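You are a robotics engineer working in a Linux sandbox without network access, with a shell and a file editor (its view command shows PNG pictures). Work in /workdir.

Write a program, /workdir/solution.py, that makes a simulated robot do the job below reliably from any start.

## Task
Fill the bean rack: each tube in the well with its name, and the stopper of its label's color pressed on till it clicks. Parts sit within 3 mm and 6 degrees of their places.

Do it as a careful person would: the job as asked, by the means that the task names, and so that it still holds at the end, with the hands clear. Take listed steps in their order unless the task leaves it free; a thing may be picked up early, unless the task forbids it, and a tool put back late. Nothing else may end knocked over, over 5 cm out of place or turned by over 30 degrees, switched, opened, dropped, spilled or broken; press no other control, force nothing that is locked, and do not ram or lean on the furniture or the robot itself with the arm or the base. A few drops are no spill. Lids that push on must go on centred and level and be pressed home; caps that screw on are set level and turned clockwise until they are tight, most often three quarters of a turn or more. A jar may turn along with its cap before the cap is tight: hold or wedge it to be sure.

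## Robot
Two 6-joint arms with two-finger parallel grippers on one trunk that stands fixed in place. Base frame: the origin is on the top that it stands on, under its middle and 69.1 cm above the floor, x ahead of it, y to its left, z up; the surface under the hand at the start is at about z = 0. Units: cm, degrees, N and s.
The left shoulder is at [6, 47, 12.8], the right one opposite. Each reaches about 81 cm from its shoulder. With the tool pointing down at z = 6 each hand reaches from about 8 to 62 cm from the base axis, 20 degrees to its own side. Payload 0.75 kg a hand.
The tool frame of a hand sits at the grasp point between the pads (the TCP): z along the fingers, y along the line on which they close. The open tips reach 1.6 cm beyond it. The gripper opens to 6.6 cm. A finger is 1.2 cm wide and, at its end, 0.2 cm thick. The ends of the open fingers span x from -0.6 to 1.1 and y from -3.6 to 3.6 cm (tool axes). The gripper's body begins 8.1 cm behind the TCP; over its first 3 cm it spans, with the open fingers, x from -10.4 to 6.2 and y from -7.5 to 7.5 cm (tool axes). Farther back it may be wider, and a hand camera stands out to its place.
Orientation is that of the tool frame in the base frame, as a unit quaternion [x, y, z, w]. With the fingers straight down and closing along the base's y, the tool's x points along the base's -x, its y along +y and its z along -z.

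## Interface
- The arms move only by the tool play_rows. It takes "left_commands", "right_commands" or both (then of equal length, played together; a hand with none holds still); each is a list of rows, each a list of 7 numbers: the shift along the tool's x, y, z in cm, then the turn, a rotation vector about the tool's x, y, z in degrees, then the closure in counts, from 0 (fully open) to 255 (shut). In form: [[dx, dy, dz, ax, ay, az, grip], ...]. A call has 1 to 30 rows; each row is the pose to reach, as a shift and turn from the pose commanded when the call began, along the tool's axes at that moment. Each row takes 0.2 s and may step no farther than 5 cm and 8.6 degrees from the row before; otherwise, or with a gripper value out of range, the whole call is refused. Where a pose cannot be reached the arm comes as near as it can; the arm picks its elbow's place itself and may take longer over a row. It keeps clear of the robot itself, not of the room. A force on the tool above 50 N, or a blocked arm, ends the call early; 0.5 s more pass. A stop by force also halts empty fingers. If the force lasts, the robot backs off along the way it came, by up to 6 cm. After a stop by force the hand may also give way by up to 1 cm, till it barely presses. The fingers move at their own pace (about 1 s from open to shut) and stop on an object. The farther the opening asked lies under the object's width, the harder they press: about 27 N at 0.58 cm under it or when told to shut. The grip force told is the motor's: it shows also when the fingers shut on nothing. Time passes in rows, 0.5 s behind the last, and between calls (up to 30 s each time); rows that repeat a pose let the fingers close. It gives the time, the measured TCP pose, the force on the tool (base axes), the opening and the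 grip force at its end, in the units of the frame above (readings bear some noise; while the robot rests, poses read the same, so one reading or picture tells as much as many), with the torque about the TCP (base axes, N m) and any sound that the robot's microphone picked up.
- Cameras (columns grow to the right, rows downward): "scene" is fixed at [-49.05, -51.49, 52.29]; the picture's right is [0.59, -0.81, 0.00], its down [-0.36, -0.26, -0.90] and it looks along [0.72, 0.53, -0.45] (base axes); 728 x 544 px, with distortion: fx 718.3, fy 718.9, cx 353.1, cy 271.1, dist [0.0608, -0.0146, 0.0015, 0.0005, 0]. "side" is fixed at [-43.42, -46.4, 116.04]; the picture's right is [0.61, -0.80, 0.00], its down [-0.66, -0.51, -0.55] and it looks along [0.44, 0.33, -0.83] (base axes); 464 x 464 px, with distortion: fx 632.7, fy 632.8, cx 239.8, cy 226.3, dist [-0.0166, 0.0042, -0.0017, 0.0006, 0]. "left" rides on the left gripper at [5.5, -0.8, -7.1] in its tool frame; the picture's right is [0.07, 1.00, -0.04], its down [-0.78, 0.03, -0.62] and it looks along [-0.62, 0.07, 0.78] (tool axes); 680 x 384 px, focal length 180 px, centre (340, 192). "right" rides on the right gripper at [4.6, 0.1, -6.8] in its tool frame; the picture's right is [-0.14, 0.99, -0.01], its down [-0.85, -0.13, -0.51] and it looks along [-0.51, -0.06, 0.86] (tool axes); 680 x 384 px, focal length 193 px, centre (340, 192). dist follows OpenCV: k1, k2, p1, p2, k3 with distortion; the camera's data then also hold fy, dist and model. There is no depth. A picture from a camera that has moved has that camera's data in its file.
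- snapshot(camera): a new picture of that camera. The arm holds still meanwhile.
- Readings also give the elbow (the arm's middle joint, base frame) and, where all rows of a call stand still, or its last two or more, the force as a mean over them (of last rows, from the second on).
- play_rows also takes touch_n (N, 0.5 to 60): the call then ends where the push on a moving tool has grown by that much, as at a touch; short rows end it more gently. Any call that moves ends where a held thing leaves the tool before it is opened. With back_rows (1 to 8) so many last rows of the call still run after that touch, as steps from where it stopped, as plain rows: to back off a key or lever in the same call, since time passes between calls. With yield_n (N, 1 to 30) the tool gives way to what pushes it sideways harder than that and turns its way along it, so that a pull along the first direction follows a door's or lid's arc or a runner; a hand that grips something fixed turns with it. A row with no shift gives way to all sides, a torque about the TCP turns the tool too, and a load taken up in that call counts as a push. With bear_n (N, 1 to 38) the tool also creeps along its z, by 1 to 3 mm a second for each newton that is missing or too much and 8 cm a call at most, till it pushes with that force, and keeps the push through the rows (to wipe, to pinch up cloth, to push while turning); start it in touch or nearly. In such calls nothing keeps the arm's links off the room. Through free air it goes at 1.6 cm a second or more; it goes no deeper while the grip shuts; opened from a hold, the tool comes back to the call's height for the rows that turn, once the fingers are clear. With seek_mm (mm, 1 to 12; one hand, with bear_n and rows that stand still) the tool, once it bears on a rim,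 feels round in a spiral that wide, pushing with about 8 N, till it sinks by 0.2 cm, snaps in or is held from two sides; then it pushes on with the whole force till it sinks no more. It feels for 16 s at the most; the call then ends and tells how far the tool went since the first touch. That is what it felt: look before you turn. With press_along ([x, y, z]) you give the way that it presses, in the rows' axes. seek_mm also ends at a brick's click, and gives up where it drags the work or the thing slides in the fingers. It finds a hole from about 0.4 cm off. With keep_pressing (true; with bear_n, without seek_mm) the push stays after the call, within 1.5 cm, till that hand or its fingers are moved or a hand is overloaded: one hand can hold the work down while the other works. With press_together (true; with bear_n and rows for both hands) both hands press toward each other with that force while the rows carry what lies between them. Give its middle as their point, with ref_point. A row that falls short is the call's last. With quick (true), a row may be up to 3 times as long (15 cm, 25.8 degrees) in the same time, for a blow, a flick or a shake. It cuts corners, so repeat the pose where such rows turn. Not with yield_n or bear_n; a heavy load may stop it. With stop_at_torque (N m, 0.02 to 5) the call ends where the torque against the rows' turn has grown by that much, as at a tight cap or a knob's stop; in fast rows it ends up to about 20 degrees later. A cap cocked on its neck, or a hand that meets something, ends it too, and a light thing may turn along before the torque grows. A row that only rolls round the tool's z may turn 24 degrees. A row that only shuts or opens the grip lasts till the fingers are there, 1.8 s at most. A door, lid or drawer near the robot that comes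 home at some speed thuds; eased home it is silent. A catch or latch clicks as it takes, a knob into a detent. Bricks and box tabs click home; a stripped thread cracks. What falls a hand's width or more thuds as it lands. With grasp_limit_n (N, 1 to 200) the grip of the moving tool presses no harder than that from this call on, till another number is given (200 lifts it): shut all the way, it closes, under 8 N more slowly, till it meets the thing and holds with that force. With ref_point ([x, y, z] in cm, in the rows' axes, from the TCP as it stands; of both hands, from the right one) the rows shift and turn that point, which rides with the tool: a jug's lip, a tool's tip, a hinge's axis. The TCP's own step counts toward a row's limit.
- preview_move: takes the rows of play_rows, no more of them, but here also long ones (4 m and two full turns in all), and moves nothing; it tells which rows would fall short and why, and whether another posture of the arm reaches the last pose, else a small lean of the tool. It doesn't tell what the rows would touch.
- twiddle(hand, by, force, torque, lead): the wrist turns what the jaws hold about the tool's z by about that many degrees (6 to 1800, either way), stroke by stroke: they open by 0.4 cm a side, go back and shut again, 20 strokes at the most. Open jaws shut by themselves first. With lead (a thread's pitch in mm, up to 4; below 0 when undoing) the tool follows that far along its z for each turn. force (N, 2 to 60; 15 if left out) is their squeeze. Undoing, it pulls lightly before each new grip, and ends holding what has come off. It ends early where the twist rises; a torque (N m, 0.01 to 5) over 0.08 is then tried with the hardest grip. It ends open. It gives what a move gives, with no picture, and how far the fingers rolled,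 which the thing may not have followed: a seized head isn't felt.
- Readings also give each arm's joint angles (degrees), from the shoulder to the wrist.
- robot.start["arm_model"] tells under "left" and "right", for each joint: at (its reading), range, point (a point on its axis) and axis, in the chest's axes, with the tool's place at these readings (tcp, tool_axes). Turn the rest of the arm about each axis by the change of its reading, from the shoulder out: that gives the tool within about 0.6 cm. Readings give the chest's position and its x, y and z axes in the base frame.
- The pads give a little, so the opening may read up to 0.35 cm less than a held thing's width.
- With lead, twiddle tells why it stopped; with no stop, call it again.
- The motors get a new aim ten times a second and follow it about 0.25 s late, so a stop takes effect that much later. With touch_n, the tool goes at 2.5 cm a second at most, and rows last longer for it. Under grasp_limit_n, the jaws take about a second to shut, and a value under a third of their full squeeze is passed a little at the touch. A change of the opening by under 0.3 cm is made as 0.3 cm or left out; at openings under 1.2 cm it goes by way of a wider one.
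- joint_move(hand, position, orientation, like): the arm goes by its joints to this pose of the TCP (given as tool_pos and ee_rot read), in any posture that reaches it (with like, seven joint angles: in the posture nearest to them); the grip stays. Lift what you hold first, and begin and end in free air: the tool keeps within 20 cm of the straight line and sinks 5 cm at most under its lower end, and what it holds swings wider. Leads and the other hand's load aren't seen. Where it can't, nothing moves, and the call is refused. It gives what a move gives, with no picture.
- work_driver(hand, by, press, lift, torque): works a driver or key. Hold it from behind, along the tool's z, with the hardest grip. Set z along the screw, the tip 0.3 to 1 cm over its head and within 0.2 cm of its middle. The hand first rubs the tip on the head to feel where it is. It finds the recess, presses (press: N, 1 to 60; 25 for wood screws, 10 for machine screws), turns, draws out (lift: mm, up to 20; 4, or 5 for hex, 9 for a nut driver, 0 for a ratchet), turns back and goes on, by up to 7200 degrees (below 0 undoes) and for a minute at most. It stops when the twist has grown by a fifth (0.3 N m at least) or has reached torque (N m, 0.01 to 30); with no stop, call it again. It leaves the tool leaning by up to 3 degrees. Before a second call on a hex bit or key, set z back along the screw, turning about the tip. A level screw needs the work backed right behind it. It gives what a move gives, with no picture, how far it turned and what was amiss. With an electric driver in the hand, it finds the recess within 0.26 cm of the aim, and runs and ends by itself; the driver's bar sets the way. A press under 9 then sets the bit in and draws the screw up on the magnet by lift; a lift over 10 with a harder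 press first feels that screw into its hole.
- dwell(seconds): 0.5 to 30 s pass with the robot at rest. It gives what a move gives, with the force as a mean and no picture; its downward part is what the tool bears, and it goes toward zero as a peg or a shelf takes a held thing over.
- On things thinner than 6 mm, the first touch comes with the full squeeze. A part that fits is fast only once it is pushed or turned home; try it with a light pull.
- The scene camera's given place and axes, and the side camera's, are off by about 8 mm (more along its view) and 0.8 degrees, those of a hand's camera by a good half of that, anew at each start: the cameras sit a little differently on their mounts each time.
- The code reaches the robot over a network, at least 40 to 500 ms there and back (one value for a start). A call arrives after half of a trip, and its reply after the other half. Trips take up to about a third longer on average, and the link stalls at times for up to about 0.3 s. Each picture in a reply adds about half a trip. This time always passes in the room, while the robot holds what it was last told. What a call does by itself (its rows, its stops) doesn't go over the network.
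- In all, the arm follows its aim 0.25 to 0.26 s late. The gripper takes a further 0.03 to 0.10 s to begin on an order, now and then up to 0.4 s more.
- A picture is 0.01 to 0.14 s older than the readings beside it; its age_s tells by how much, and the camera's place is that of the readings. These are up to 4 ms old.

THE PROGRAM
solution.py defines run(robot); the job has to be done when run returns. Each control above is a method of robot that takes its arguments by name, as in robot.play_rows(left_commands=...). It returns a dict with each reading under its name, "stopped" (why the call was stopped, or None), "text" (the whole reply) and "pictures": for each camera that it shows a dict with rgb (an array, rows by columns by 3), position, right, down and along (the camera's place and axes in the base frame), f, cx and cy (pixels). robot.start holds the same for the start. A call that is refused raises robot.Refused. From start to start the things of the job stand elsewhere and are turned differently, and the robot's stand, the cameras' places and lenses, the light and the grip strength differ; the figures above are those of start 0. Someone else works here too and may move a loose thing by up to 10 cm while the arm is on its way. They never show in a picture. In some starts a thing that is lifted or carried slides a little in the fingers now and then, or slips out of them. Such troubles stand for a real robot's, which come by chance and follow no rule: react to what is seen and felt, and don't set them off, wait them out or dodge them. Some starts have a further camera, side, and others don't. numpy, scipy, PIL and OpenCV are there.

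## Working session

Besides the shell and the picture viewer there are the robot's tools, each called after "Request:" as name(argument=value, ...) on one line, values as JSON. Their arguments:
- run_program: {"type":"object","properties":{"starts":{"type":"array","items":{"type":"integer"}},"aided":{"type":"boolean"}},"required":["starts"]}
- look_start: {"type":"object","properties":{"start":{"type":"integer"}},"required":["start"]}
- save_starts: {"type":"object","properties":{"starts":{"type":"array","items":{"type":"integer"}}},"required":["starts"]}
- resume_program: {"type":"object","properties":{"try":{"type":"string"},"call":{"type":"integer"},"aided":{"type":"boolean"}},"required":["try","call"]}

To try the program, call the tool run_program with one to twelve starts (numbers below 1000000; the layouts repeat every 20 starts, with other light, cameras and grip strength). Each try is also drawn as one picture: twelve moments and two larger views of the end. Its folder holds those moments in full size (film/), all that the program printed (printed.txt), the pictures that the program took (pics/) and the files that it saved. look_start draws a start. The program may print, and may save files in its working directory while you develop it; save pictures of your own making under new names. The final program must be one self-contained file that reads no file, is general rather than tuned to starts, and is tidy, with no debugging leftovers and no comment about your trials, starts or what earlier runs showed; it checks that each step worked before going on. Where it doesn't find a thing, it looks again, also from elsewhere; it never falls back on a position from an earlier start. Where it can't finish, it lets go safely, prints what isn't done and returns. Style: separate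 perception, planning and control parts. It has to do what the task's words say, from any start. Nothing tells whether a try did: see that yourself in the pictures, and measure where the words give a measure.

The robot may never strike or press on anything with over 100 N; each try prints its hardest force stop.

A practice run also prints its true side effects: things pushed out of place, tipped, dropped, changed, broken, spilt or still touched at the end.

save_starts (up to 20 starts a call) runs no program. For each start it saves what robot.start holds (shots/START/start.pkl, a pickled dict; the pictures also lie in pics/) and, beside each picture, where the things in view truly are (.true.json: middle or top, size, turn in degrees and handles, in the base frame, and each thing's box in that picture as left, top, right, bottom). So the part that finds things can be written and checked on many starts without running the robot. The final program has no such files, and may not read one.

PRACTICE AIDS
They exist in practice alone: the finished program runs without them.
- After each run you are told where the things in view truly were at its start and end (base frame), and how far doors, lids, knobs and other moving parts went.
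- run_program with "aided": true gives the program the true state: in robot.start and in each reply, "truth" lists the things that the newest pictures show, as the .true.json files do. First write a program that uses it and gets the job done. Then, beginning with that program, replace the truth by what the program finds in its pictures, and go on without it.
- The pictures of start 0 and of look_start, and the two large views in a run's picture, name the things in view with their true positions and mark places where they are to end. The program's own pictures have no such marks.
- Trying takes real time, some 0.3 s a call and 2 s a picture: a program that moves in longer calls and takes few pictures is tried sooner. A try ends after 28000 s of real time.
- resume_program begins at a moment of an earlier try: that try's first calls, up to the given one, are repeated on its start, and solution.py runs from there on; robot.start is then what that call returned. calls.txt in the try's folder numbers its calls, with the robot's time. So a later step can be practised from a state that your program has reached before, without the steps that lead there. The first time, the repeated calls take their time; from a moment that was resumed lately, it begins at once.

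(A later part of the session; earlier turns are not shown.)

```bash
cd /workdir && mkdir -p tmp && cat > lib0.py <<'E'
import pickle, json, glob, numpy as np, cv2
def load(s):
    d=pickle.load(open(f'shots/{s}/start.pkl','rb'))
    T={}
    for f in glob.glob(f'shots/{s}/pics/*.true.json'):
        for t in json.load(open(f))['things']: T[t['name']]=t
    return d,T
def save(n,rgb): cv2.imwrite(n,rgb[...,::-1] if rgb.ndim==3 else rgb)
def grid(ims,c):
    h=max(i.shape[0] for i in ims); w=max(i.shape[1] for i in ims)
    r=(len(ims)+c-1)//c
    o=np.zeros((r*h,c*w,3),np.uint8)
    for k,i in enumerate(ims):
        if i.ndim==2: i=np.dstack([i]*3)
        o[k//c*h:k//c*h+i.shape[0],k%c*w:k%c*w+i.shape[1]]=i
    return o
E
python3 -c "
from lib0 import *
for s in range(20):
    d,T=load(s)
    print('==',s,d['left_tool_pos'],d['right_tool_pos'],d['chest position'],list(d['pictures']), d['arm_model']['left']['point'][1], [ (p['rgb'].shape[:2],p['f']) for p in d['pictures'].values()], d['pictures']['scene']['position'])
    for n,t in sorted(T.items(),key=lambda x:x[0][::-1]): print('   ',n,t['centre'],t['size'],t['yaw'],t['tilt'],t['foot_top_z'],{k:v for k,v in t.items() if k not in 'name centre size yaw tilt foot_top_z box'.split()})
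for k in range(5):
    save(f'tmp/g{k}.png',grid([load(s)[0]['pictures']['scene']['rgb'] for s in range(4*k,4*k+4)],2))
"
```

```text
== 0 [34.6, 7.0, 24.7] [34.32, -23.76, 21.9] [0.0, -0.01, 12.8] ['scene', 'right', 'left', 'side'] [6.0, 47.0, 0.0] [((544, 728), 718.3), ((384, 680), 193.1), ((384, 680), 180.0), ((464, 464), 632.7)] [-49.05 -51.49  52.29]
    java bean tube [44.7, 16.3, 4.6] [3.4, 3.4, 9.3] -19.0 0 [0.0, 9.2] {}
    kenya bean tube [28.0, -27.3, 4.6] [3.4, 3.4, 9.3] 161.0 0 [0.0, 9.2] {}
    decaf bean tube [40.4, 11.3, 4.6] [3.4, 3.4, 9.3] -150.0 0 [0.0, 9.2] {}
    peru bean tube [38.9, -11.9, 4.6] [3.4, 3.4, 9.3] 9.0 0 [0.0, 9.2] {}
    bean rack [30.7, -5.2, 1.6] [24.6, 8.9, 3.4] -103.0 0 [0.0, 3.3] {}
    coffee tin [55.3, -14.7, 5.0] [7.0, 7.0, 10.0] 172.0 0 [0.0, 10.0] {}
    steel pitcher [32.2, 23.3, 6.7] [9.3, 9.3, 13.5] -127.0 0 [0.0, 13.5] {}
    red stopper [17.4, 12.4, 1.2] [3.8, 3.8, 2.5] -141.0 0 [0.0, 2.5] {}
    blue stopper [4.9, -30.0, 1.2] [3.8, 3.8, 2.5] -89.0 0 [0.0, 2.5] {}
    green stopper [18.1, -11.5, 1.2] [3.8, 3.8, 2.5] -56.0 0 [0.0, 2.5] {}
    yellow stopper [35.0, -31.1, 1.2] [3.8, 3.8, 2.5] -67.0 0 [0.0, 2.5] {}
    scrap tray [37.7, 41.8, 1.0] [8.1, 8.1, 2.2] -126.0 0 [0.0, 2.1] {}
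== 1 [32.55, 13.69, 24.42] [36.52, -20.01, 21.53] [-0.01, -0.0, 12.81] ['scene', 'right', 'left', 'side'] [6.0, 47.0, 0.0] [((544, 728), 732.5), ((384, 680), 200.0), ((384, 680), 196.1), ((464, 464), 406.8)] [-37.53  54.48  49.38]
    java bean tube [42.4, 8.1, 4.1] [3.4, 3.4, 8.5] -119.0 0 [-0.1, 8.4] {}
    kenya bean tube [37.3, 22.1, 4.1] [3.4, 3.4, 8.5] 113.0 0 [-0.1, 8.4] {}
    decaf bean tube [46.8, -18.2, 4.1] [3.4, 3.4, 8.5] -76.0 0 [-0.1, 8.4] {}
    peru bean tube [29.6, -29.1, 4.1] [3.4, 3.4, 8.5] -157.0 0 [-0.1, 8.4] {}
    bean rack [29.0, -1.6, 1.4] [24.2, 8.7, 3.1] -95.0 0 [-0.1, 3.0] {}
    dish soap [44.1, -5.7, 11.1] [7.8, 5.0, 22.5] 39.0 0 [-0.1, 22.4] {}
    red stopper [26.4, -20.4, 1.0] [3.8, 3.8, 2.3] -108.0 0 [-0.1, 2.2] {}
    blue stopper [19.0, -5.8, 1.0] [3.8, 3.8, 2.3] 86.0 0 [-0.1, 2.2] {}
    green stopper [30.7, 19.3, 1.0] [3.8, 3.8, 2.3] 121.0 0 [-0.1, 2.2] {}
    yellow stopper [6.6, 15.0, 1.0] [3.8, 3.8, 2.3] 34.0 0 [-0.1, 2.2] {}
    scrap tray [34.3, 41.1, 0.9] [8.0, 8.0, 2.2] -50.0 0 [-0.1, 2.0] {}
== 2 [34.9, 4.82, 23.12] [40.54, -33.2, 21.1] [-0.01, -0.0, 12.79] ['scene', 'right', 'left', 'side'] [6.0, 47.0, 0.0] [((544, 728), 762.3), ((384, 680), 201.1), ((384, 680), 202.8), ((464, 464), 388.3)] [ 29.47 -82.98  47.62]
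    java bean tube [36.4, -0.7, 3.5] [3.6, 3.6, 8.2] -106.0 0 [-0.6, 7.6] {}
    kenya bean tube [50.2, -9.3, 3.5] [3.6, 3.6, 8.2] 13.0 0 [-0.6, 7.6] {}
    decaf bean tube [23.2, 31.3, 3.5] [3.6, 3.6, 8.2] -158.0 0 [-0.6, 7.6] {}
    peru bean tube [8.4, -2.4, 3.5] [3.6, 3.6, 8.2] -87.0 0 [-0.6, 7.6] {}
    bean rack [26.6, -1.3, 0.9] [25.9, 9.3, 3.0] -90.0 0 [-0.6, 2.4] {}
    white pail [44.8, 21.6, 7.2] [18.4, 17.9, 15.6] -82.0 0 [-0.6, 15.0] {}
    coffee tin [60.3, 3.6, 4.4] [7.0, 7.0, 10.0] -41.0 0 [-0.6, 9.4] {}
    dish soap [57.3, -22.2, 10.7] [7.8, 5.0, 22.5] 172.0 0 [-0.6, 21.9] {}
    red stopper [31.5, -32.2, 0.5] [4.0, 4.0, 2.2] -53.0 0 [-0.6, 1.7] {}
    blue stopper [15.4, 16.5, 0.5] [4.0, 4.0, 2.2] 136.0 0 [-0.6, 1.7] {}
    green stopper [13.1, -8.4, 0.5] [4.0, 4.0, 2.2] 89.0 0 [-0.6, 1.7] {}
    yellow stopper [21.4, -22.8, 0.5] [4.0, 4.0, 2.2] -144.0 0 [-0.6, 1.7] {}
    scrap tray [32.0, 42.8, 0.6] [9.1, 9.1, 2.4] -63.0 0 [-0.6, 1.8] {}
== 3 [33.43, 11.31, 21.51] [29.07, -20.26, 31.1] [-0.01, -0.01, 12.8] ['scene', 'right', 'left', 'side'] [6.0, 47.0, 0.0] [((544, 728), 754.7), ((384, 680), 194.4), ((384, 680), 170.0), ((464, 464), 539.0)] [-63.03 -68.89  51.54]
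    java bean tube [32.0, -6.6, 4.1] [3.4, 3.4, 8.5] -140.0 0 [-0.1, 8.4] {}
    kenya bean tube [37.1, -24.3, 4.1] [3.4, 3.4, 8.5] -166.0 0 [-0.1, 8.4] {}
    decaf bean tube [18.4, 17.2, 4.1] [3.4, 3.4, 8.5] 0.0 0 [-0.1, 8.4] {}
    peru bean tube [6.7, -16.8, 4.1] [3.4, 3.4, 8.5] 44.0 0 [-0.1, 8.4] {}
    bean rack [22.6, -4.3, 1.4] [24.5, 8.8, 3.1] -96.0 0 [-0.1, 3.0] {}
    cracked seal [33.2, 45.7, 0.8] [2.0, 2.0, 1.8] 66.0 0 [-0.1, 1.7] {}
    red seal [25.9, 49.6, 0.8] [2.0, 2.0, 1.8] 137.0 0 [-0.1, 1.7] {}
    coffee tin [46.2, 3.9, 4.9] [7.0, 7.0, 10.0] 6.0 0 [-0.1, 9.9] {}
    red stopper [41.3, -7.2, 1.0] [3.8, 3.8, 2.3] 120.0 0 [-0.1, 2.2] {}
    blue stopper [49.9, 17.0, 1.0] [3.8, 3.8, 2.3] -56.0 0 [-0.1, 2.2] {}
    green stopper [29.1, 17.0, 1.0] [3.8, 3.8, 2.3] -117.0 0 [-0.1, 2.2] {}
    yellow stopper [37.2, -16.7, 1.0] [3.8, 3.8, 2.3] -25.0 0 [-0.1, 2.2] {}
    scrap tray [27.8, 37.7, 1.0] [9.1, 9.1, 2.3] -51.0 0 [-0.1, 2.2] {}
== 4 [33.26, 11.64, 20.88] [31.32, -16.26, 24.6] [-0.0, -0.02, 12.82] ['scene', 'right', 'left', 'side'] [6.0, 47.0, 0.0] [((544, 728), 762.3), ((384, 680), 173.0), ((384, 680), 182.5), ((464, 464), 583.0)] [ 48.45 -65.84  34.75]
    java bean tube [20.8, 34.9, 3.7] [3.4, 3.4, 9.0] 63.0 0 [-0.8, 8.1] {}
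    kenya bean tube [17.2, 20.3, 3.7] [3.4, 3.4, 9.0] 74.0 0 [-0.8, 8.1] {}
    decaf bean tube [33.1, -19.6, 3.7] [3.4, 3.4, 9.0] 17.0 0 [-0.8, 8.1] {}
    peru bean tube [40.0, 9.8, 3.7] [3.4, 3.4, 9.0] -108.0 0 [-0.8, 8.1] {}
    bean rack [30.2, 4.4, 0.8] [24.0, 8.6, 3.3] -85.0 0 [-0.8, 2.4] {}
    coffee tin [56.7, 4.5, 4.2] [7.0, 7.0, 10.0] 140.0 0 [-0.8, 9.2] {}
    red stopper [28.4, 23.6, 0.4] [3.7, 3.7, 2.4] 15.0 0 [-0.8, 1.6] {}
    blue stopper [17.5, -5.7, 0.4] [3.7, 3.7, 2.4] 83.0 0 [-0.8, 1.6] {}
    green stopper [16.6, 13.1, 0.4] [3.7, 3.7, 2.4] 129.0 0 [-0.8, 1.6] {}
    yellow stopper [37.8, -14.5, 0.4] [3.7, 3.7, 2.4] 112.0 0 [-0.8, 1.6] {}
    scrap tray [32.0, 44.4, 0.2] [8.4, 8.4, 2.1] -43.0 0 [-0.8, 1.3] {}
== 5 [28.02, 6.8, 26.43] [29.8, -18.98, 28.7] [-0.01, 0.0, 12.81] ['scene', 'right', 'left', 'side'] [6.0, 47.0, 0.0] [((544, 728), 693.2), ((384, 680), 169.1), ((384, 680), 187.8), ((464, 464), 651.9)] [38.99 76.65 40.39]
    java bean tube [51.6, -6.2, 3.9] [3.5, 3.5, 9.5] -62.0 0 [-0.9, 8.6] {}
    kenya bean tube [34.1, -19.3, 3.9] [3.5, 3.5, 9.5] -52.0 0 [-0.9, 8.6] {}
    decaf bean tube [25.9, 15.6, 3.9] [3.5, 3.5, 9.5] -15.0 0 [-0.9, 8.6] {}
    peru bean tube [57.2, -28.7, 3.9] [3.5, 3.5, 9.5] 68.0 0 [-0.9, 8.6] {}
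    bean rack [39.7, 1.5, 0.8] [24.8, 8.9, 3.5] -76.0 0 [-0.9, 2.6] {}
    white pail [46.3, -46.3, 6.9] [18.4, 17.9, 15.6] -159.0 0 [-0.9, 14.7] {}
    steel pitcher [18.8, -28.1, 5.8] [9.3, 9.3, 13.5] -108.0 0 [-0.9, 12.6] {}
    red stopper [19.3, -1.3, 0.4] [3.9, 3.9, 2.6] 50.0 0 [-0.9, 1.7] {}
    blue stopper [52.1, 23.2, 0.4] [3.9, 3.9, 2.6] 53.0 0 [-0.9, 1.7] {}
    green stopper [28.2, 8.6, 0.4] [3.9, 3.9, 2.6] -151.0 0 [-0.9, 1.7] {}
    yellow stopper [41.7, -19.2, 0.4] [3.9, 3.9, 2.6] -110.0 0 [-0.9, 1.7] {}
    scrap tray [32.2, 40.3, 0.2] [8.5, 8.5, 2.2] -39.0 0 [-0.9, 1.3] {}
== 6 [33.03, 12.61, 25.86] [32.59, -13.34, 26.14] [-0.04, -0.0, 12.78] ['scene', 'right', 'left', 'side'] [6.0, 47.0, 0.0] [((544, 728), 725.3), ((384, 680), 208.1), ((384, 680), 196.1), ((464, 464), 505.4)] [-17.13 -61.07  43.4 ]
    java bean tube [28.5, -16.0, 3.8] [3.3, 3.3, 9.3] 60.0 0 [-0.8, 8.5] {}
    kenya bean tube [0.8, 29.2, 3.8] [3.3, 3.3, 9.3] 107.0 0 [-0.8, 8.5] {}
    decaf bean tube [25.4, 25.0, 3.8] [3.3, 3.3, 9.3] 175.0 0 [-0.8, 8.5] {}
    peru bean tube [43.5, -1.0, 3.8] [3.3, 3.3, 9.3] -33.0 0 [-0.8, 8.5] {}
    bean rack [30.5, 8.7, 0.9] [23.4, 8.4, 3.4] -88.0 0 [-0.8, 2.6] {}
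    coffee tin [54.8, 35.9, 4.2] [7.0, 7.0, 10.0] -2.0 0 [-0.8, 9.2] {}
    red stopper [46.0, 24.9, 0.4] [3.7, 3.7, 2.5] -110.0 0 [-0.8, 1.7] {}
    blue stopper [44.8, -11.3, 0.4] [3.7, 3.7, 2.5] -149.0 0 [-0.8, 1.7] {}
    green stopper [16.1, 6.3, 0.4] [3.7, 3.7, 2.5] -153.0 0 [-0.8, 1.7] {}
    yellow stopper [18.1, -10.7, 0.4] [3.7, 3.7, 2.5] 59.0 0 [-0.8, 1.7] {}
== 7 [33.65, 10.59, 20.87] [28.28, -21.3, 32.01] [-0.01, 0.01, 12.81] ['scene', 'right', 'left', 'side'] [6.0, 47.0, 0.0] [((544, 728), 738.3), ((384, 680), 206.5), ((384, 680), 169.0), ((464, 464), 527.6)] [ 31.8  -78.44  36.25]
    java bean tube [15.5, -30.5, 3.7] [3.7, 3.7, 9.1] 82.0 0 [-0.8, 8.2] {}
    kenya bean tube [45.7, -18.1, 3.7] [3.7, 3.7, 9.1] -156.0 0 [-0.8, 8.2] {}
    decaf bean tube [41.1, 4.8, 3.7] [3.7, 3.7, 9.1] 36.0 0 [-0.8, 8.2] {}
    peru bean tube [34.1, 23.7, 3.7] [3.7, 3.7, 9.1] 80.0 0 [-0.8, 8.2] {}
    bean rack [30.9, -9.0, 0.8] [26.4, 9.5, 3.3] -94.0 0 [-0.8, 2.5] {}
    red seal [35.1, 46.1, 0.0] [1.9, 1.9, 1.8] 64.0 0 [-0.8, 0.9] {}
    white pail [40.6, -44.3, 7.0] [18.4, 17.9, 15.6] 68.0 0 [-0.8, 14.8] {}
    dish soap [63.8, -2.3, 10.4] [7.8, 5.0, 22.5] 22.0 0 [-0.8, 21.7] {}
    red stopper [43.9, -5.8, 0.4] [4.1, 4.1, 2.5] 129.0 0 [-0.8, 1.6] {}
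    blue stopper [18.9, 4.6, 0.4] [4.1, 4.1, 2.5] 64.0 0 [-0.8, 1.6] {}
    green stopper [19.9, -19.0, 0.4] [4.1, 4.1, 2.5] -76.0 0 [-0.8, 1.6] {}
    yellow stopper [34.3, 11.6, 0.4] [4.1, 4.1, 2.5] 130.0 0 [-0.8, 1.6] {}
    scrap tray [39.4, 33.2, 0.2] [8.5, 8.5, 2.1] -108.0 0 [-0.8, 1.3] {}
== 8 [33.2, 11.84, 20.86] [31.79, -15.17, 20.97] [0.0, -0.01, 12.79] ['scene', 'right', 'left', 'side'] [6.0, 47.0, 0.0] [((544, 728), 680.3), ((384, 680), 175.6), ((384, 680), 195.2), ((464, 464), 626.4)] [24.1  79.89 36.48]
    java bean tube [20.0, -5.2, 3.5] [3.3, 3.3, 8.4] -39.0 0 [-0.7, 7.7] {}
    kenya bean tube [50.5, -30.8, 3.5] [3.3, 3.3, 8.4] 46.0 0 [-0.7, 7.7] {}
    decaf bean tube [35.9, 21.9, 3.5] [3.3, 3.3, 8.4] -41.0 0 [-0.7, 7.7] {}
    peru bean tube [26.8, -23.8, 3.5] [3.3, 3.3, 8.4] -126.0 0 [-0.7, 7.7] {}
    bean rack [30.5, -3.3, 0.8] [23.3, 8.4, 3.1] -86.0 0 [-0.7, 2.3] {}
    cracked seal [30.3, 51.6, 0.2] [2.1, 2.1, 1.8] 138.0 0 [-0.7, 1.1] {}
    coffee tin [40.0, -20.9, 4.3] [7.0, 7.0, 10.0] -117.0 0 [-0.7, 9.3] {}
    dish soap [61.9, -20.5, 10.5] [7.8, 5.0, 22.5] 7.0 0 [-0.7, 21.8] {}
    red stopper [41.3, -5.6, 0.4] [3.6, 3.6, 2.3] 51.0 0 [-0.7, 1.6] {}
    blue stopper [26.8, -37.8, 0.4] [3.6, 3.6, 2.3] 163.0 0 [-0.7, 1.6] {}
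    green stopper [31.9, 29.0, 0.4] [3.6, 3.6, 2.3] -59.0 0 [-0.7, 1.6] {}
    yellow stopper [17.4, 14.6, 0.4] [3.6, 3.6, 2.3] 86.0 0 [-0.7, 1.6] {}
    scrap tray [30.9, 42.0, 0.4] [8.1, 8.1, 2.2] -116.0 0 [-0.7, 1.5] {}
== 9 [30.48, 17.93, 27.14] [34.09, -8.65, 23.98] [-0.01, 0.03, 12.8] ['scene', 'right', 'left', 'side'] [6.0, 47.0, 0.0] [((544, 728), 713.8), ((384, 680), 184.8), ((384, 680), 169.3), ((464, 464), 632.7)] [60.19 70.88 32.83]
    java bean tube [20.5, 24.7, 3.7] [3.5, 3.5, 8.9] -137.0 0 [-0.8, 8.1] {}
    kenya bean tube [38.7, 6.7, 3.7] [3.5, 3.5, 8.9] -178.0 0 [-0.8, 8.1] {}
    decaf bean tube [33.2, -28.7, 3.7] [3.5, 3.5, 8.9] -122.0 0 [-0.8, 8.1] {}
    peru bean tube [40.8, 29.6, 3.7] [3.5, 3.5, 8.9] -149.0 0 [-0.8, 8.1] {}
    bean rack [30.1, 1.8, 0.8] [24.8, 8.9, 3.2] -87.0 0 [-0.8, 2.4] {}
    coffee tin [59.9, -23.1, 4.2] [7.0, 7.0, 10.0] 39.0 0 [-0.8, 9.2] {}
    red stopper [43.0, 0.8, 0.4] [3.9, 3.9, 2.4] -29.0 0 [-0.8, 1.6] {}
    blue stopper [41.2, -19.9, 0.4] [3.9, 3.9, 2.4] 27.0 0 [-0.8, 1.6] {}
    green stopper [15.9, 8.9, 0.4] [3.9, 3.9, 2.4] -4.0 0 [-0.8, 1.6] {}
    yellow stopper [7.2, 16.6, 0.4] [3.9, 3.9, 2.4] 92.0 0 [-0.8, 1.6] {}
== 10 [40.28, 31.39, 21.22] [34.16, -7.98, 23.33] [0.0, -0.0, 12.81] ['scene', 'right', 'left', 'side'] [6.0, 47.0, 0.0] [((544, 728), 676.4), ((384, 680), 167.2), ((384, 680), 165.3), ((464, 464), 632.7)] [32.5  79.27 33.15]
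    java bean tube [36.8, -19.2, 3.8] [3.5, 3.5, 8.8] 127.0 0 [-0.6, 8.2] {}
    kenya bean tube [19.6, -37.9, 3.8] [3.5, 3.5, 8.8] 7.0 0 [-0.6, 8.2] {}
    decaf bean tube [21.4, 2.7, 3.8] [3.5, 3.5, 8.8] -71.0 0 [-0.6, 8.2] {}
    peru bean tube [46.3, 14.5, 3.8] [3.5, 3.5, 8.8] 83.0 0 [-0.6, 8.2] {}
    bean rack [35.9, -0.7, 1.0] [24.9, 9.0, 3.2] -96.0 0 [-0.6, 2.6] {}
    cracked seal [51.3, 55.8, 0.3] [1.9, 1.9, 1.8] 116.0 0 [-0.6, 1.3] {}
    red seal [34.9, 60.4, 0.3] [1.9, 1.9, 1.8] 81.0 0 [-0.6, 1.3] {}
    white pail [62.4, 2.7, 7.2] [18.4, 17.9, 15.6] -177.0 0 [-0.6, 15.0] {}
    coffee tin [27.7, -27.9, 4.4] [7.0, 7.0, 10.0] 25.0 0 [-0.6, 9.4] {}
    dish soap [52.5, 27.4, 10.7] [7.8, 5.0, 22.5] -159.0 0 [-0.6, 21.9] {}
    red stopper [44.6, -21.4, 0.6] [3.9, 3.9, 2.4] -107.0 0 [-0.6, 1.8] {}
    blue stopper [24.7, 14.4, 0.6] [3.9, 3.9, 2.4] -130.0 0 [-0.6, 1.8] {}
    green stopper [25.9, 30.4, 0.6] [3.9, 3.9, 2.4] -153.0 0 [-0.6, 1.8] {}
    yellow stopper [21.0, -17.7, 0.6] [3.9, 3.9, 2.4] 165.0 0 [-0.6, 1.8] {}
    scrap tray [44.8, 45.9, 0.5] [8.5, 8.5, 2.2] -77.0 0 [-0.6, 1.6] {}
== 11 [32.45, 14.04, 27.18] [33.33, -10.99, 21.51] [-0.0, 0.0, 12.79] ['scene', 'right', 'left', 'side'] [6.0, 47.0, 0.0] [((544, 728), 718.1), ((384, 680), 201.2), ((384, 680), 177.7), ((464, 464), 487.3)] [ 21.09 -85.35  31.16]
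    java bean tube [29.4, -15.1, 4.3] [3.4, 3.4, 9.1] -7.0 0 [-0.2, 8.9] {}
    kenya bean tube [41.8, 12.4, 4.3] [3.4, 3.4, 9.1] 42.0 0 [-0.2, 8.9] {}
    decaf bean tube [40.4, -5.3, 4.3] [3.4, 3.4, 9.1] -135.0 0 [-0.2, 8.9] {}
    peru bean tube [35.8, 31.5, 4.3] [3.4, 3.4, 9.1] -171.0 0 [-0.2, 8.9] {}
    bean rack [31.9, 9.7, 1.4] [24.1, 8.7, 3.3] -86.0 0 [-0.2, 3.1] {}
    white pail [60.1, 38.5, 7.6] [18.4, 17.9, 15.6] 31.0 0 [-0.2, 15.4] {}
    coffee tin [51.8, -30.3, 4.8] [7.0, 7.0, 10.0] -140.0 0 [-0.2, 9.8] {}
    red stopper [21.5, -6.3, 1.0] [3.8, 3.8, 2.5] -30.0 0 [-0.2, 2.2] {}
    blue stopper [43.0, 27.1, 1.0] [3.8, 3.8, 2.5] -130.0 0 [-0.2, 2.2] {}
    green stopper [15.8, 8.6, 1.0] [3.8, 3.8, 2.5] 93.0 0 [-0.2, 2.2] {}
    yellow stopper [39.1, -29.3, 1.0] [3.8, 3.8, 2.5] 102.0 0 [-0.2, 2.2] {}
== 12 [33.83, 9.8, 20.84] [30.42, -17.92, 23.67] [-0.01, 0.01, 12.8] ['scene', 'right', 'left', 'side'] [6.0, 47.0, 0.0] [((544, 728), 668.4), ((384, 680), 169.1), ((384, 680), 172.7), ((464, 464), 645.4)] [ 41.14 -80.6   53.06]
    java bean tube [22.6, 1.0, 3.6] [3.3, 3.3, 9.0] -103.0 0 [-0.8, 8.1] {}
    kenya bean tube [30.0, 22.8, 3.6] [3.3, 3.3, 9.0] -108.0 0 [-0.8, 8.1] {}
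    decaf bean tube [15.4, -1.2, 3.6] [3.3, 3.3, 9.0] -11.0 0 [-0.8, 8.1] {}
    peru bean tube [17.1, -21.7, 3.6] [3.3, 3.3, 9.0] 28.0 0 [-0.8, 8.1] {}
    bean rack [33.2, -1.6, 0.8] [23.6, 8.5, 3.3] -93.0 0 [-0.8, 2.4] {}
    cracked seal [40.0, 45.6, 0.0] [2.0, 2.0, 1.7] 98.0 0 [-0.8, 0.8] {}
    white pail [63.3, -22.2, 6.7] [17.7, 17.3, 15.0] -110.0 0 [-0.8, 14.2] {}
    dish soap [62.0, 3.8, 10.0] [7.5, 4.8, 21.7] 119.0 0 [-0.8, 20.8] {}
    red stopper [44.5, -6.4, 0.4] [3.7, 3.7, 2.4] -152.0 0 [-0.8, 1.6] {}
    blue stopper [46.1, -31.2, 0.4] [3.7, 3.7, 2.4] 104.0 0 [-0.8, 1.6] {}
    green stopper [17.3, 8.4, 0.4] [3.7, 3.7, 2.4] -156.0 0 [-0.8, 1.6] {}
    yellow stopper [42.9, -15.9, 0.4] [3.7, 3.7, 2.4] -20.0 0 [-0.8, 1.6] {}
    scrap tray [28.2, 34.5, 0.2] [8.9, 8.9, 2.0] -102.0 0 [-0.8, 1.2] {}
== 13 [35.04, 3.3, 21.04] [29.15, -19.94, 27.73] [0.0, 0.01, 12.79] ['scene', 'right', 'left', 'side'] [6.0, 47.0, 0.0] [((544, 728), 732.5), ((384, 680), 191.1), ((384, 680), 182.7), ((464, 464), 499.6)] [-42.95 -50.12  30.27]
    java bean tube [11.2, -29.9, 3.9] [3.6, 3.6, 8.9] -57.0 0 [-0.6, 8.3] {}
    kenya bean tube [38.8, 12.6, 3.9] [3.6, 3.6, 8.9] 151.0 0 [-0.6, 8.3] {}
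    decaf bean tube [51.5, -12.6, 3.9] [3.6, 3.6, 8.9] 166.0 0 [-0.6, 8.3] {}
    peru bean tube [46.5, 6.2, 3.9] [3.6, 3.6, 8.9] 152.0 0 [-0.6, 8.3] {}
    bean rack [36.0, -14.5, 1.0] [25.9, 9.3, 3.2] -93.0 0 [-0.6, 2.7] {}
    red seal [31.1, 38.7, 0.4] [1.9, 1.9, 1.9] 72.0 0 [-0.6, 1.3] {}
    coffee tin [63.0, -0.2, 4.4] [7.0, 7.0, 10.0] 117.0 0 [-0.6, 9.4] {}
    red stopper [17.9, -14.7, 0.6] [4.0, 4.0, 2.4] 17.0 0 [-0.6, 1.8] {}
    blue stopper [25.2, 12.6, 0.6] [4.0, 4.0, 2.4] -78.0 0 [-0.6, 1.8] {}
    green stopper [44.5, -27.8, 0.6] [4.0, 4.0, 2.4] -16.0 0 [-0.6, 1.8] {}
    yellow stopper [24.4, -12.9, 0.6] [4.0, 4.0, 2.4] 76.0 0 [-0.6, 1.8] {}
    scrap tray [37.8, 27.5, 0.5] [7.9, 7.9, 2.1] -52.0 0 [-0.6, 1.5] {}
== 14 [32.49, 26.41, 29.11] [34.65, -5.74, 20.78] [0.0, -0.0, 12.79] ['scene', 'right', 'left', 'side'] [6.0, 47.0, 0.0] [((544, 728), 714.5), ((384, 680), 192.7), ((384, 680), 200.9), ((464, 464), 465.4)] [-25.61 -71.35  49.42]
    java bean tube [21.0, 28.9, 3.6] [3.5, 3.5, 8.8] -34.0 0 [-0.8, 8.1] {}
    kenya bean tube [40.4, 27.6, 3.6] [3.5, 3.5, 8.8] -130.0 0 [-0.8, 8.1] {}
    decaf bean tube [38.5, 8.5, 3.6] [3.5, 3.5, 8.8] 104.0 0 [-0.8, 8.1] {}
    peru bean tube [37.6, -34.2, 3.6] [3.5, 3.5, 8.8] 176.0 0 [-0.8, 8.1] {}
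    bean rack [29.1, -2.0, 0.8] [25.0, 9.0, 3.2] -90.0 0 [-0.8, 2.4] {}
    cracked seal [39.3, 47.7, 0.1] [1.9, 1.9, 1.7] 38.0 0 [-0.8, 0.9] {}
    red seal [32.0, 50.6, 0.1] [1.9, 1.9, 1.7] 109.0 0 [-0.8, 0.9] {}
    white pail [52.2, -22.5, 7.0] [18.4, 17.9, 15.6] -9.0 0 [-0.8, 14.8] {}
    red stopper [32.2, 17.2, 0.4] [3.9, 3.9, 2.4] -76.0 0 [-0.8, 1.6] {}
    blue stopper [12.3, -4.5, 0.4] [3.9, 3.9, 2.4] 147.0 0 [-0.8, 1.6] {}
    green stopper [39.6, -7.9, 0.4] [3.9, 3.9, 2.4] -80.0 0 [-0.8, 1.6] {}
    yellow stopper [14.7, 8.7, 0.4] [3.9, 3.9, 2.4] -137.0 0 [-0.8, 1.6] {}
    scrap tray [27.3, 41.2, 0.3] [7.9, 7.9, 2.2] -155.0 0 [-0.8, 1.4] {}
== 15 [34.46, 7.19, 21.03] [33.71, -24.79, 26.3] [-0.01, -0.01, 12.82] ['scene', 'right', 'left', 'side'] [6.0, 47.0, 0.0] [((544, 728), 725.3), ((384, 680), 186.3), ((384, 680), 171.2), ((464, 464), 456.8)] [-24.09  66.35  40.24]
    java bean tube [38.3, 11.6, 3.7] [3.3, 3.3, 8.5] 16.0 0 [-0.5, 8.0] {}
    kenya bean tube [13.9, -13.5, 3.7] [3.3, 3.3, 8.5] 60.0 0 [-0.5, 8.0] {}
    decaf bean tube [30.5, 16.7, 3.7] [3.3, 3.3, 8.5] 179.0 0 [-0.5, 8.0] {}
    peru bean tube [13.4, 1.4, 3.7] [3.3, 3.3, 8.5] 124.0 0 [-0.5, 8.0] {}
    bean rack [25.2, -11.5, 1.0] [23.7, 8.5, 3.1] -89.0 0 [-0.5, 2.6] {}
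    coffee tin [46.2, -48.3, 4.5] [7.0, 7.0, 10.0] 134.0 0 [-0.5, 9.5] {}
    steel pitcher [53.4, 26.8, 6.2] [9.3, 9.3, 13.5] 75.0 0 [-0.5, 13.0] {}
    red stopper [37.8, -12.8, 0.6] [3.7, 3.7, 2.3] -61.0 0 [-0.5, 1.8] {}
    blue stopper [33.3, 2.6, 0.6] [3.7, 3.7, 2.3] 168.0 0 [-0.5, 1.8] {}
    green stopper [19.0, 18.8, 0.6] [3.7, 3.7, 2.3] -121.0 0 [-0.5, 1.8] {}
    yellow stopper [37.8, -37.4, 0.6] [3.7, 3.7, 2.3] 33.0 0 [-0.5, 1.8] {}
    scrap tray [31.0, 37.3, 0.5] [8.4, 8.4, 2.1] -59.0 0 [-0.5, 1.6] {}
== 16 [34.11, 8.84, 21.2] [31.01, -16.71, 25.45] [-0.01, 0.0, 12.81] ['scene', 'right', 'left', 'side'] [6.0, 47.0, 0.0] [((544, 728), 747.2), ((384, 680), 165.1), ((384, 680), 177.4), ((464, 464), 620.2)] [ 39.41 -86.46  34.61]
    java bean tube [42.0, -17.4, 4.0] [3.5, 3.5, 9.2] 117.0 0 [-0.5, 8.6] {}
    kenya bean tube [47.5, -7.1, 4.0] [3.5, 3.5, 9.2] -45.0 0 [-0.5, 8.6] {}
    decaf bean tube [15.4, 8.4, 4.0] [3.5, 3.5, 9.2] 6.0 0 [-0.5, 8.6] {}
    peru bean tube [37.0, 16.6, 4.0] [3.5, 3.5, 9.2] 146.0 0 [-0.5, 8.6] {}
    bean rack [30.9, -6.4, 1.1] [24.9, 9.0, 3.3] -85.0 0 [-0.5, 2.8] {}
    cracked seal [39.0, 44.4, 0.4] [2.1, 2.1, 1.9] 49.0 0 [-0.5, 1.4] {}
    red seal [29.1, 45.3, 0.4] [2.1, 2.1, 1.9] 114.0 0 [-0.5, 1.4] {}
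    dish soap [55.6, 25.3, 10.7] [7.8, 5.0, 22.5] 130.0 0 [-0.5, 22.0] {}
    red stopper [22.4, -30.6, 0.7] [3.9, 3.9, 2.5] 103.0 0 [-0.5, 2.0] {}
    blue stopper [39.9, -1.1, 0.7] [3.9, 3.9, 2.5] -165.0 0 [-0.5, 2.0] {}
    green stopper [16.5, -4.9, 0.7] [3.9, 3.9, 2.5] 79.0 0 [-0.5, 2.0] {}
    yellow stopper [48.2, -25.5, 0.7] [3.9, 3.9, 2.5] 6.0 0 [-0.5, 2.0] {}
    scrap tray [32.5, 36.3, 0.5] [9.1, 9.1, 2.1] -142.0 0 [-0.5, 1.6] {}
== 17 [33.89, 9.55, 21.31] [36.31, -20.39, 21.43] [-0.01, 0.01, 12.81] ['scene', 'right', 'left', 'side'] [6.0, 47.0, 0.0] [((544, 728), 677.9), ((384, 680), 187.6), ((384, 680), 201.8), ((464, 464), 441.2)] [ 40.34 -81.78  36.69]
    java bean tube [27.3, 24.5, 3.9] [3.6, 3.6, 8.3] 92.0 0 [-0.2, 8.1] {}
    kenya bean tube [49.8, 21.6, 3.9] [3.6, 3.6, 8.3] 85.0 0 [-0.2, 8.1] {}
    decaf bean tube [37.9, -33.2, 3.9] [3.6, 3.6, 8.3] -101.0 0 [-0.2, 8.1] {}
    peru bean tube [17.4, -13.7, 3.9] [3.6, 3.6, 8.3] -75.0 0 [-0.2, 8.1] {}
    bean rack [32.6, -2.6, 1.3] [25.7, 9.3, 3.0] -87.0 0 [-0.2, 2.8] {}
    white pail [60.7, -17.7, 7.6] [18.4, 17.9, 15.6] -72.0 0 [-0.2, 15.4] {}
    coffee tin [34.1, -49.0, 4.8] [7.0, 7.0, 10.0] 117.0 0 [-0.2, 9.8] {}
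    red stopper [51.9, 2.9, 0.9] [4.0, 4.0, 2.3] 57.0 0 [-0.2, 2.0] {}
    blue stopper [42.8, -27.2, 0.9] [4.0, 4.0, 2.3] -118.0 0 [-0.2, 2.0] {}
    green stopper [19.5, -0.3, 0.9] [4.0, 4.0, 2.3] -8.0 0 [-0.2, 2.0] {}
    yellow stopper [43.2, 15.0, 0.9] [4.0, 4.0, 2.3] -33.0 0 [-0.2, 2.0] {}
    scrap tray [40.8, 36.5, 0.9] [9.1, 9.1, 2.2] -58.0 0 [-0.2, 2.0] {}
== 18 [33.54, 10.96, 21.58] [33.62, -24.74, 21.75] [0.01, -0.01, 12.82] ['scene', 'right', 'left', 'side'] [6.0, 47.0, 0.0] [((544, 728), 719.9), ((384, 680), 166.1), ((384, 680), 177.1), ((464, 464), 626.4)] [ 45.89 -82.69  38.94]
    java bean tube [15.5, -17.0, 4.2] [3.7, 3.7, 8.7] 50.0 0 [-0.1, 8.5] {}
    kenya bean tube [14.0, -6.9, 4.2] [3.7, 3.7, 8.7] 67.0 0 [-0.1, 8.5] {}
    decaf bean tube [51.1, -25.2, 4.2] [3.7, 3.7, 8.7] 156.0 0 [-0.1, 8.5] {}
    peru bean tube [29.2, 14.0, 4.2] [3.7, 3.7, 8.7] -36.0 0 [-0.1, 8.5] {}
    bean rack [32.3, -7.9, 1.5] [26.1, 9.4, 3.1] -93.0 0 [-0.1, 3.0] {}
    red seal [23.9, 48.7, 0.8] [1.9, 1.9, 1.8] 58.0 0 [-0.1, 1.7] {}
    steel pitcher [27.2, 27.2, 6.6] [9.3, 9.3, 13.5] -177.0 0 [-0.1, 13.4] {}
    red stopper [48.5, 7.9, 1.1] [4.1, 4.1, 2.4] -36.0 0 [-0.1, 2.2] {}
    blue stopper [38.6, 20.2, 1.1] [4.1, 4.1, 2.4] -156.0 0 [-0.1, 2.2] {}
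    green stopper [26.1, -31.0, 1.1] [4.1, 4.1, 2.4] 133.0 0 [-0.1, 2.2] {}
    yellow stopper [22.2, -2.8, 1.1] [4.1, 4.1, 2.4] -9.0 0 [-0.1, 2.2] {}
    scrap tray [34.6, 45.0, 0.9] [8.4, 8.4, 2.1] -31.0 0 [-0.1, 1.9] {}
== 19 [39.4, 46.86, 20.12] [27.38, -31.71, 33.91] [0.0, 0.02, 12.77] ['scene', 'right', 'left', 'side'] [6.0, 47.0, 0.0] [((544, 728), 685.3), ((384, 680), 168.7), ((384, 680), 201.8), ((464, 464), 482.9)] [-41.22 -53.66  37.39]
    java bean tube [44.3, 6.9, 3.4] [3.4, 3.4, 8.2] -138.0 0 [-0.7, 7.5] {}
    kenya bean tube [35.0, 23.6, 3.4] [3.4, 3.4, 8.2] 34.0 0 [-0.7, 7.5] {}
    decaf bean tube [41.6, -19.5, 3.4] [3.4, 3.4, 8.2] 141.0 0 [-0.7, 7.5] {}
    peru bean tube [13.4, -21.0, 3.4] [3.4, 3.4, 8.2] 39.0 0 [-0.7, 7.5] {}
    pin block [40.4, 85.1, 0.9] [6.1, 6.1, 3.1] -90.0 0 [-0.7, 2.5] {}
    cracked seal [43.8, 63.6, 0.2] [2.1, 2.1, 1.7] 148.0 0 [-0.7, 1.0] {}
    red seal [35.2, 60.6, 0.2] [2.1, 2.1, 1.7] 112.0 0 [-0.7, 1.0] {}
    red stopper [25.3, -3.2, 0.5] [3.7, 3.7, 2.2] 153.0 0 [-0.7, 1.6] {}
    blue stopper [53.2, 24.4, 0.5] [3.7, 3.7, 2.2] 39.0 0 [-0.7, 1.6] {}
    green stopper [10.5, -3.7, 0.5] [3.7, 3.7, 2.2] 78.0 0 [-0.7, 1.6] {}
    yellow stopper [25.1, -31.9, 0.5] [3.7, 3.7, 2.2] 28.0 0 [-0.7, 1.6] {}
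    ball lever [40.4, 85.1, 4.1] [2.0, 2.0, 8.3] -90.0 0 [0.0, 8.3] {}
    tap leaflet [58.2, 68.9, 12.3] [40.6, 18.7, 25.9] -89.0 0 [-0.7, 25.2] {}
    scrap tray [31.4, 49.0, 0.4] [8.0, 8.0, 2.1] -65.0 0 [-0.7, 1.4] {}
```

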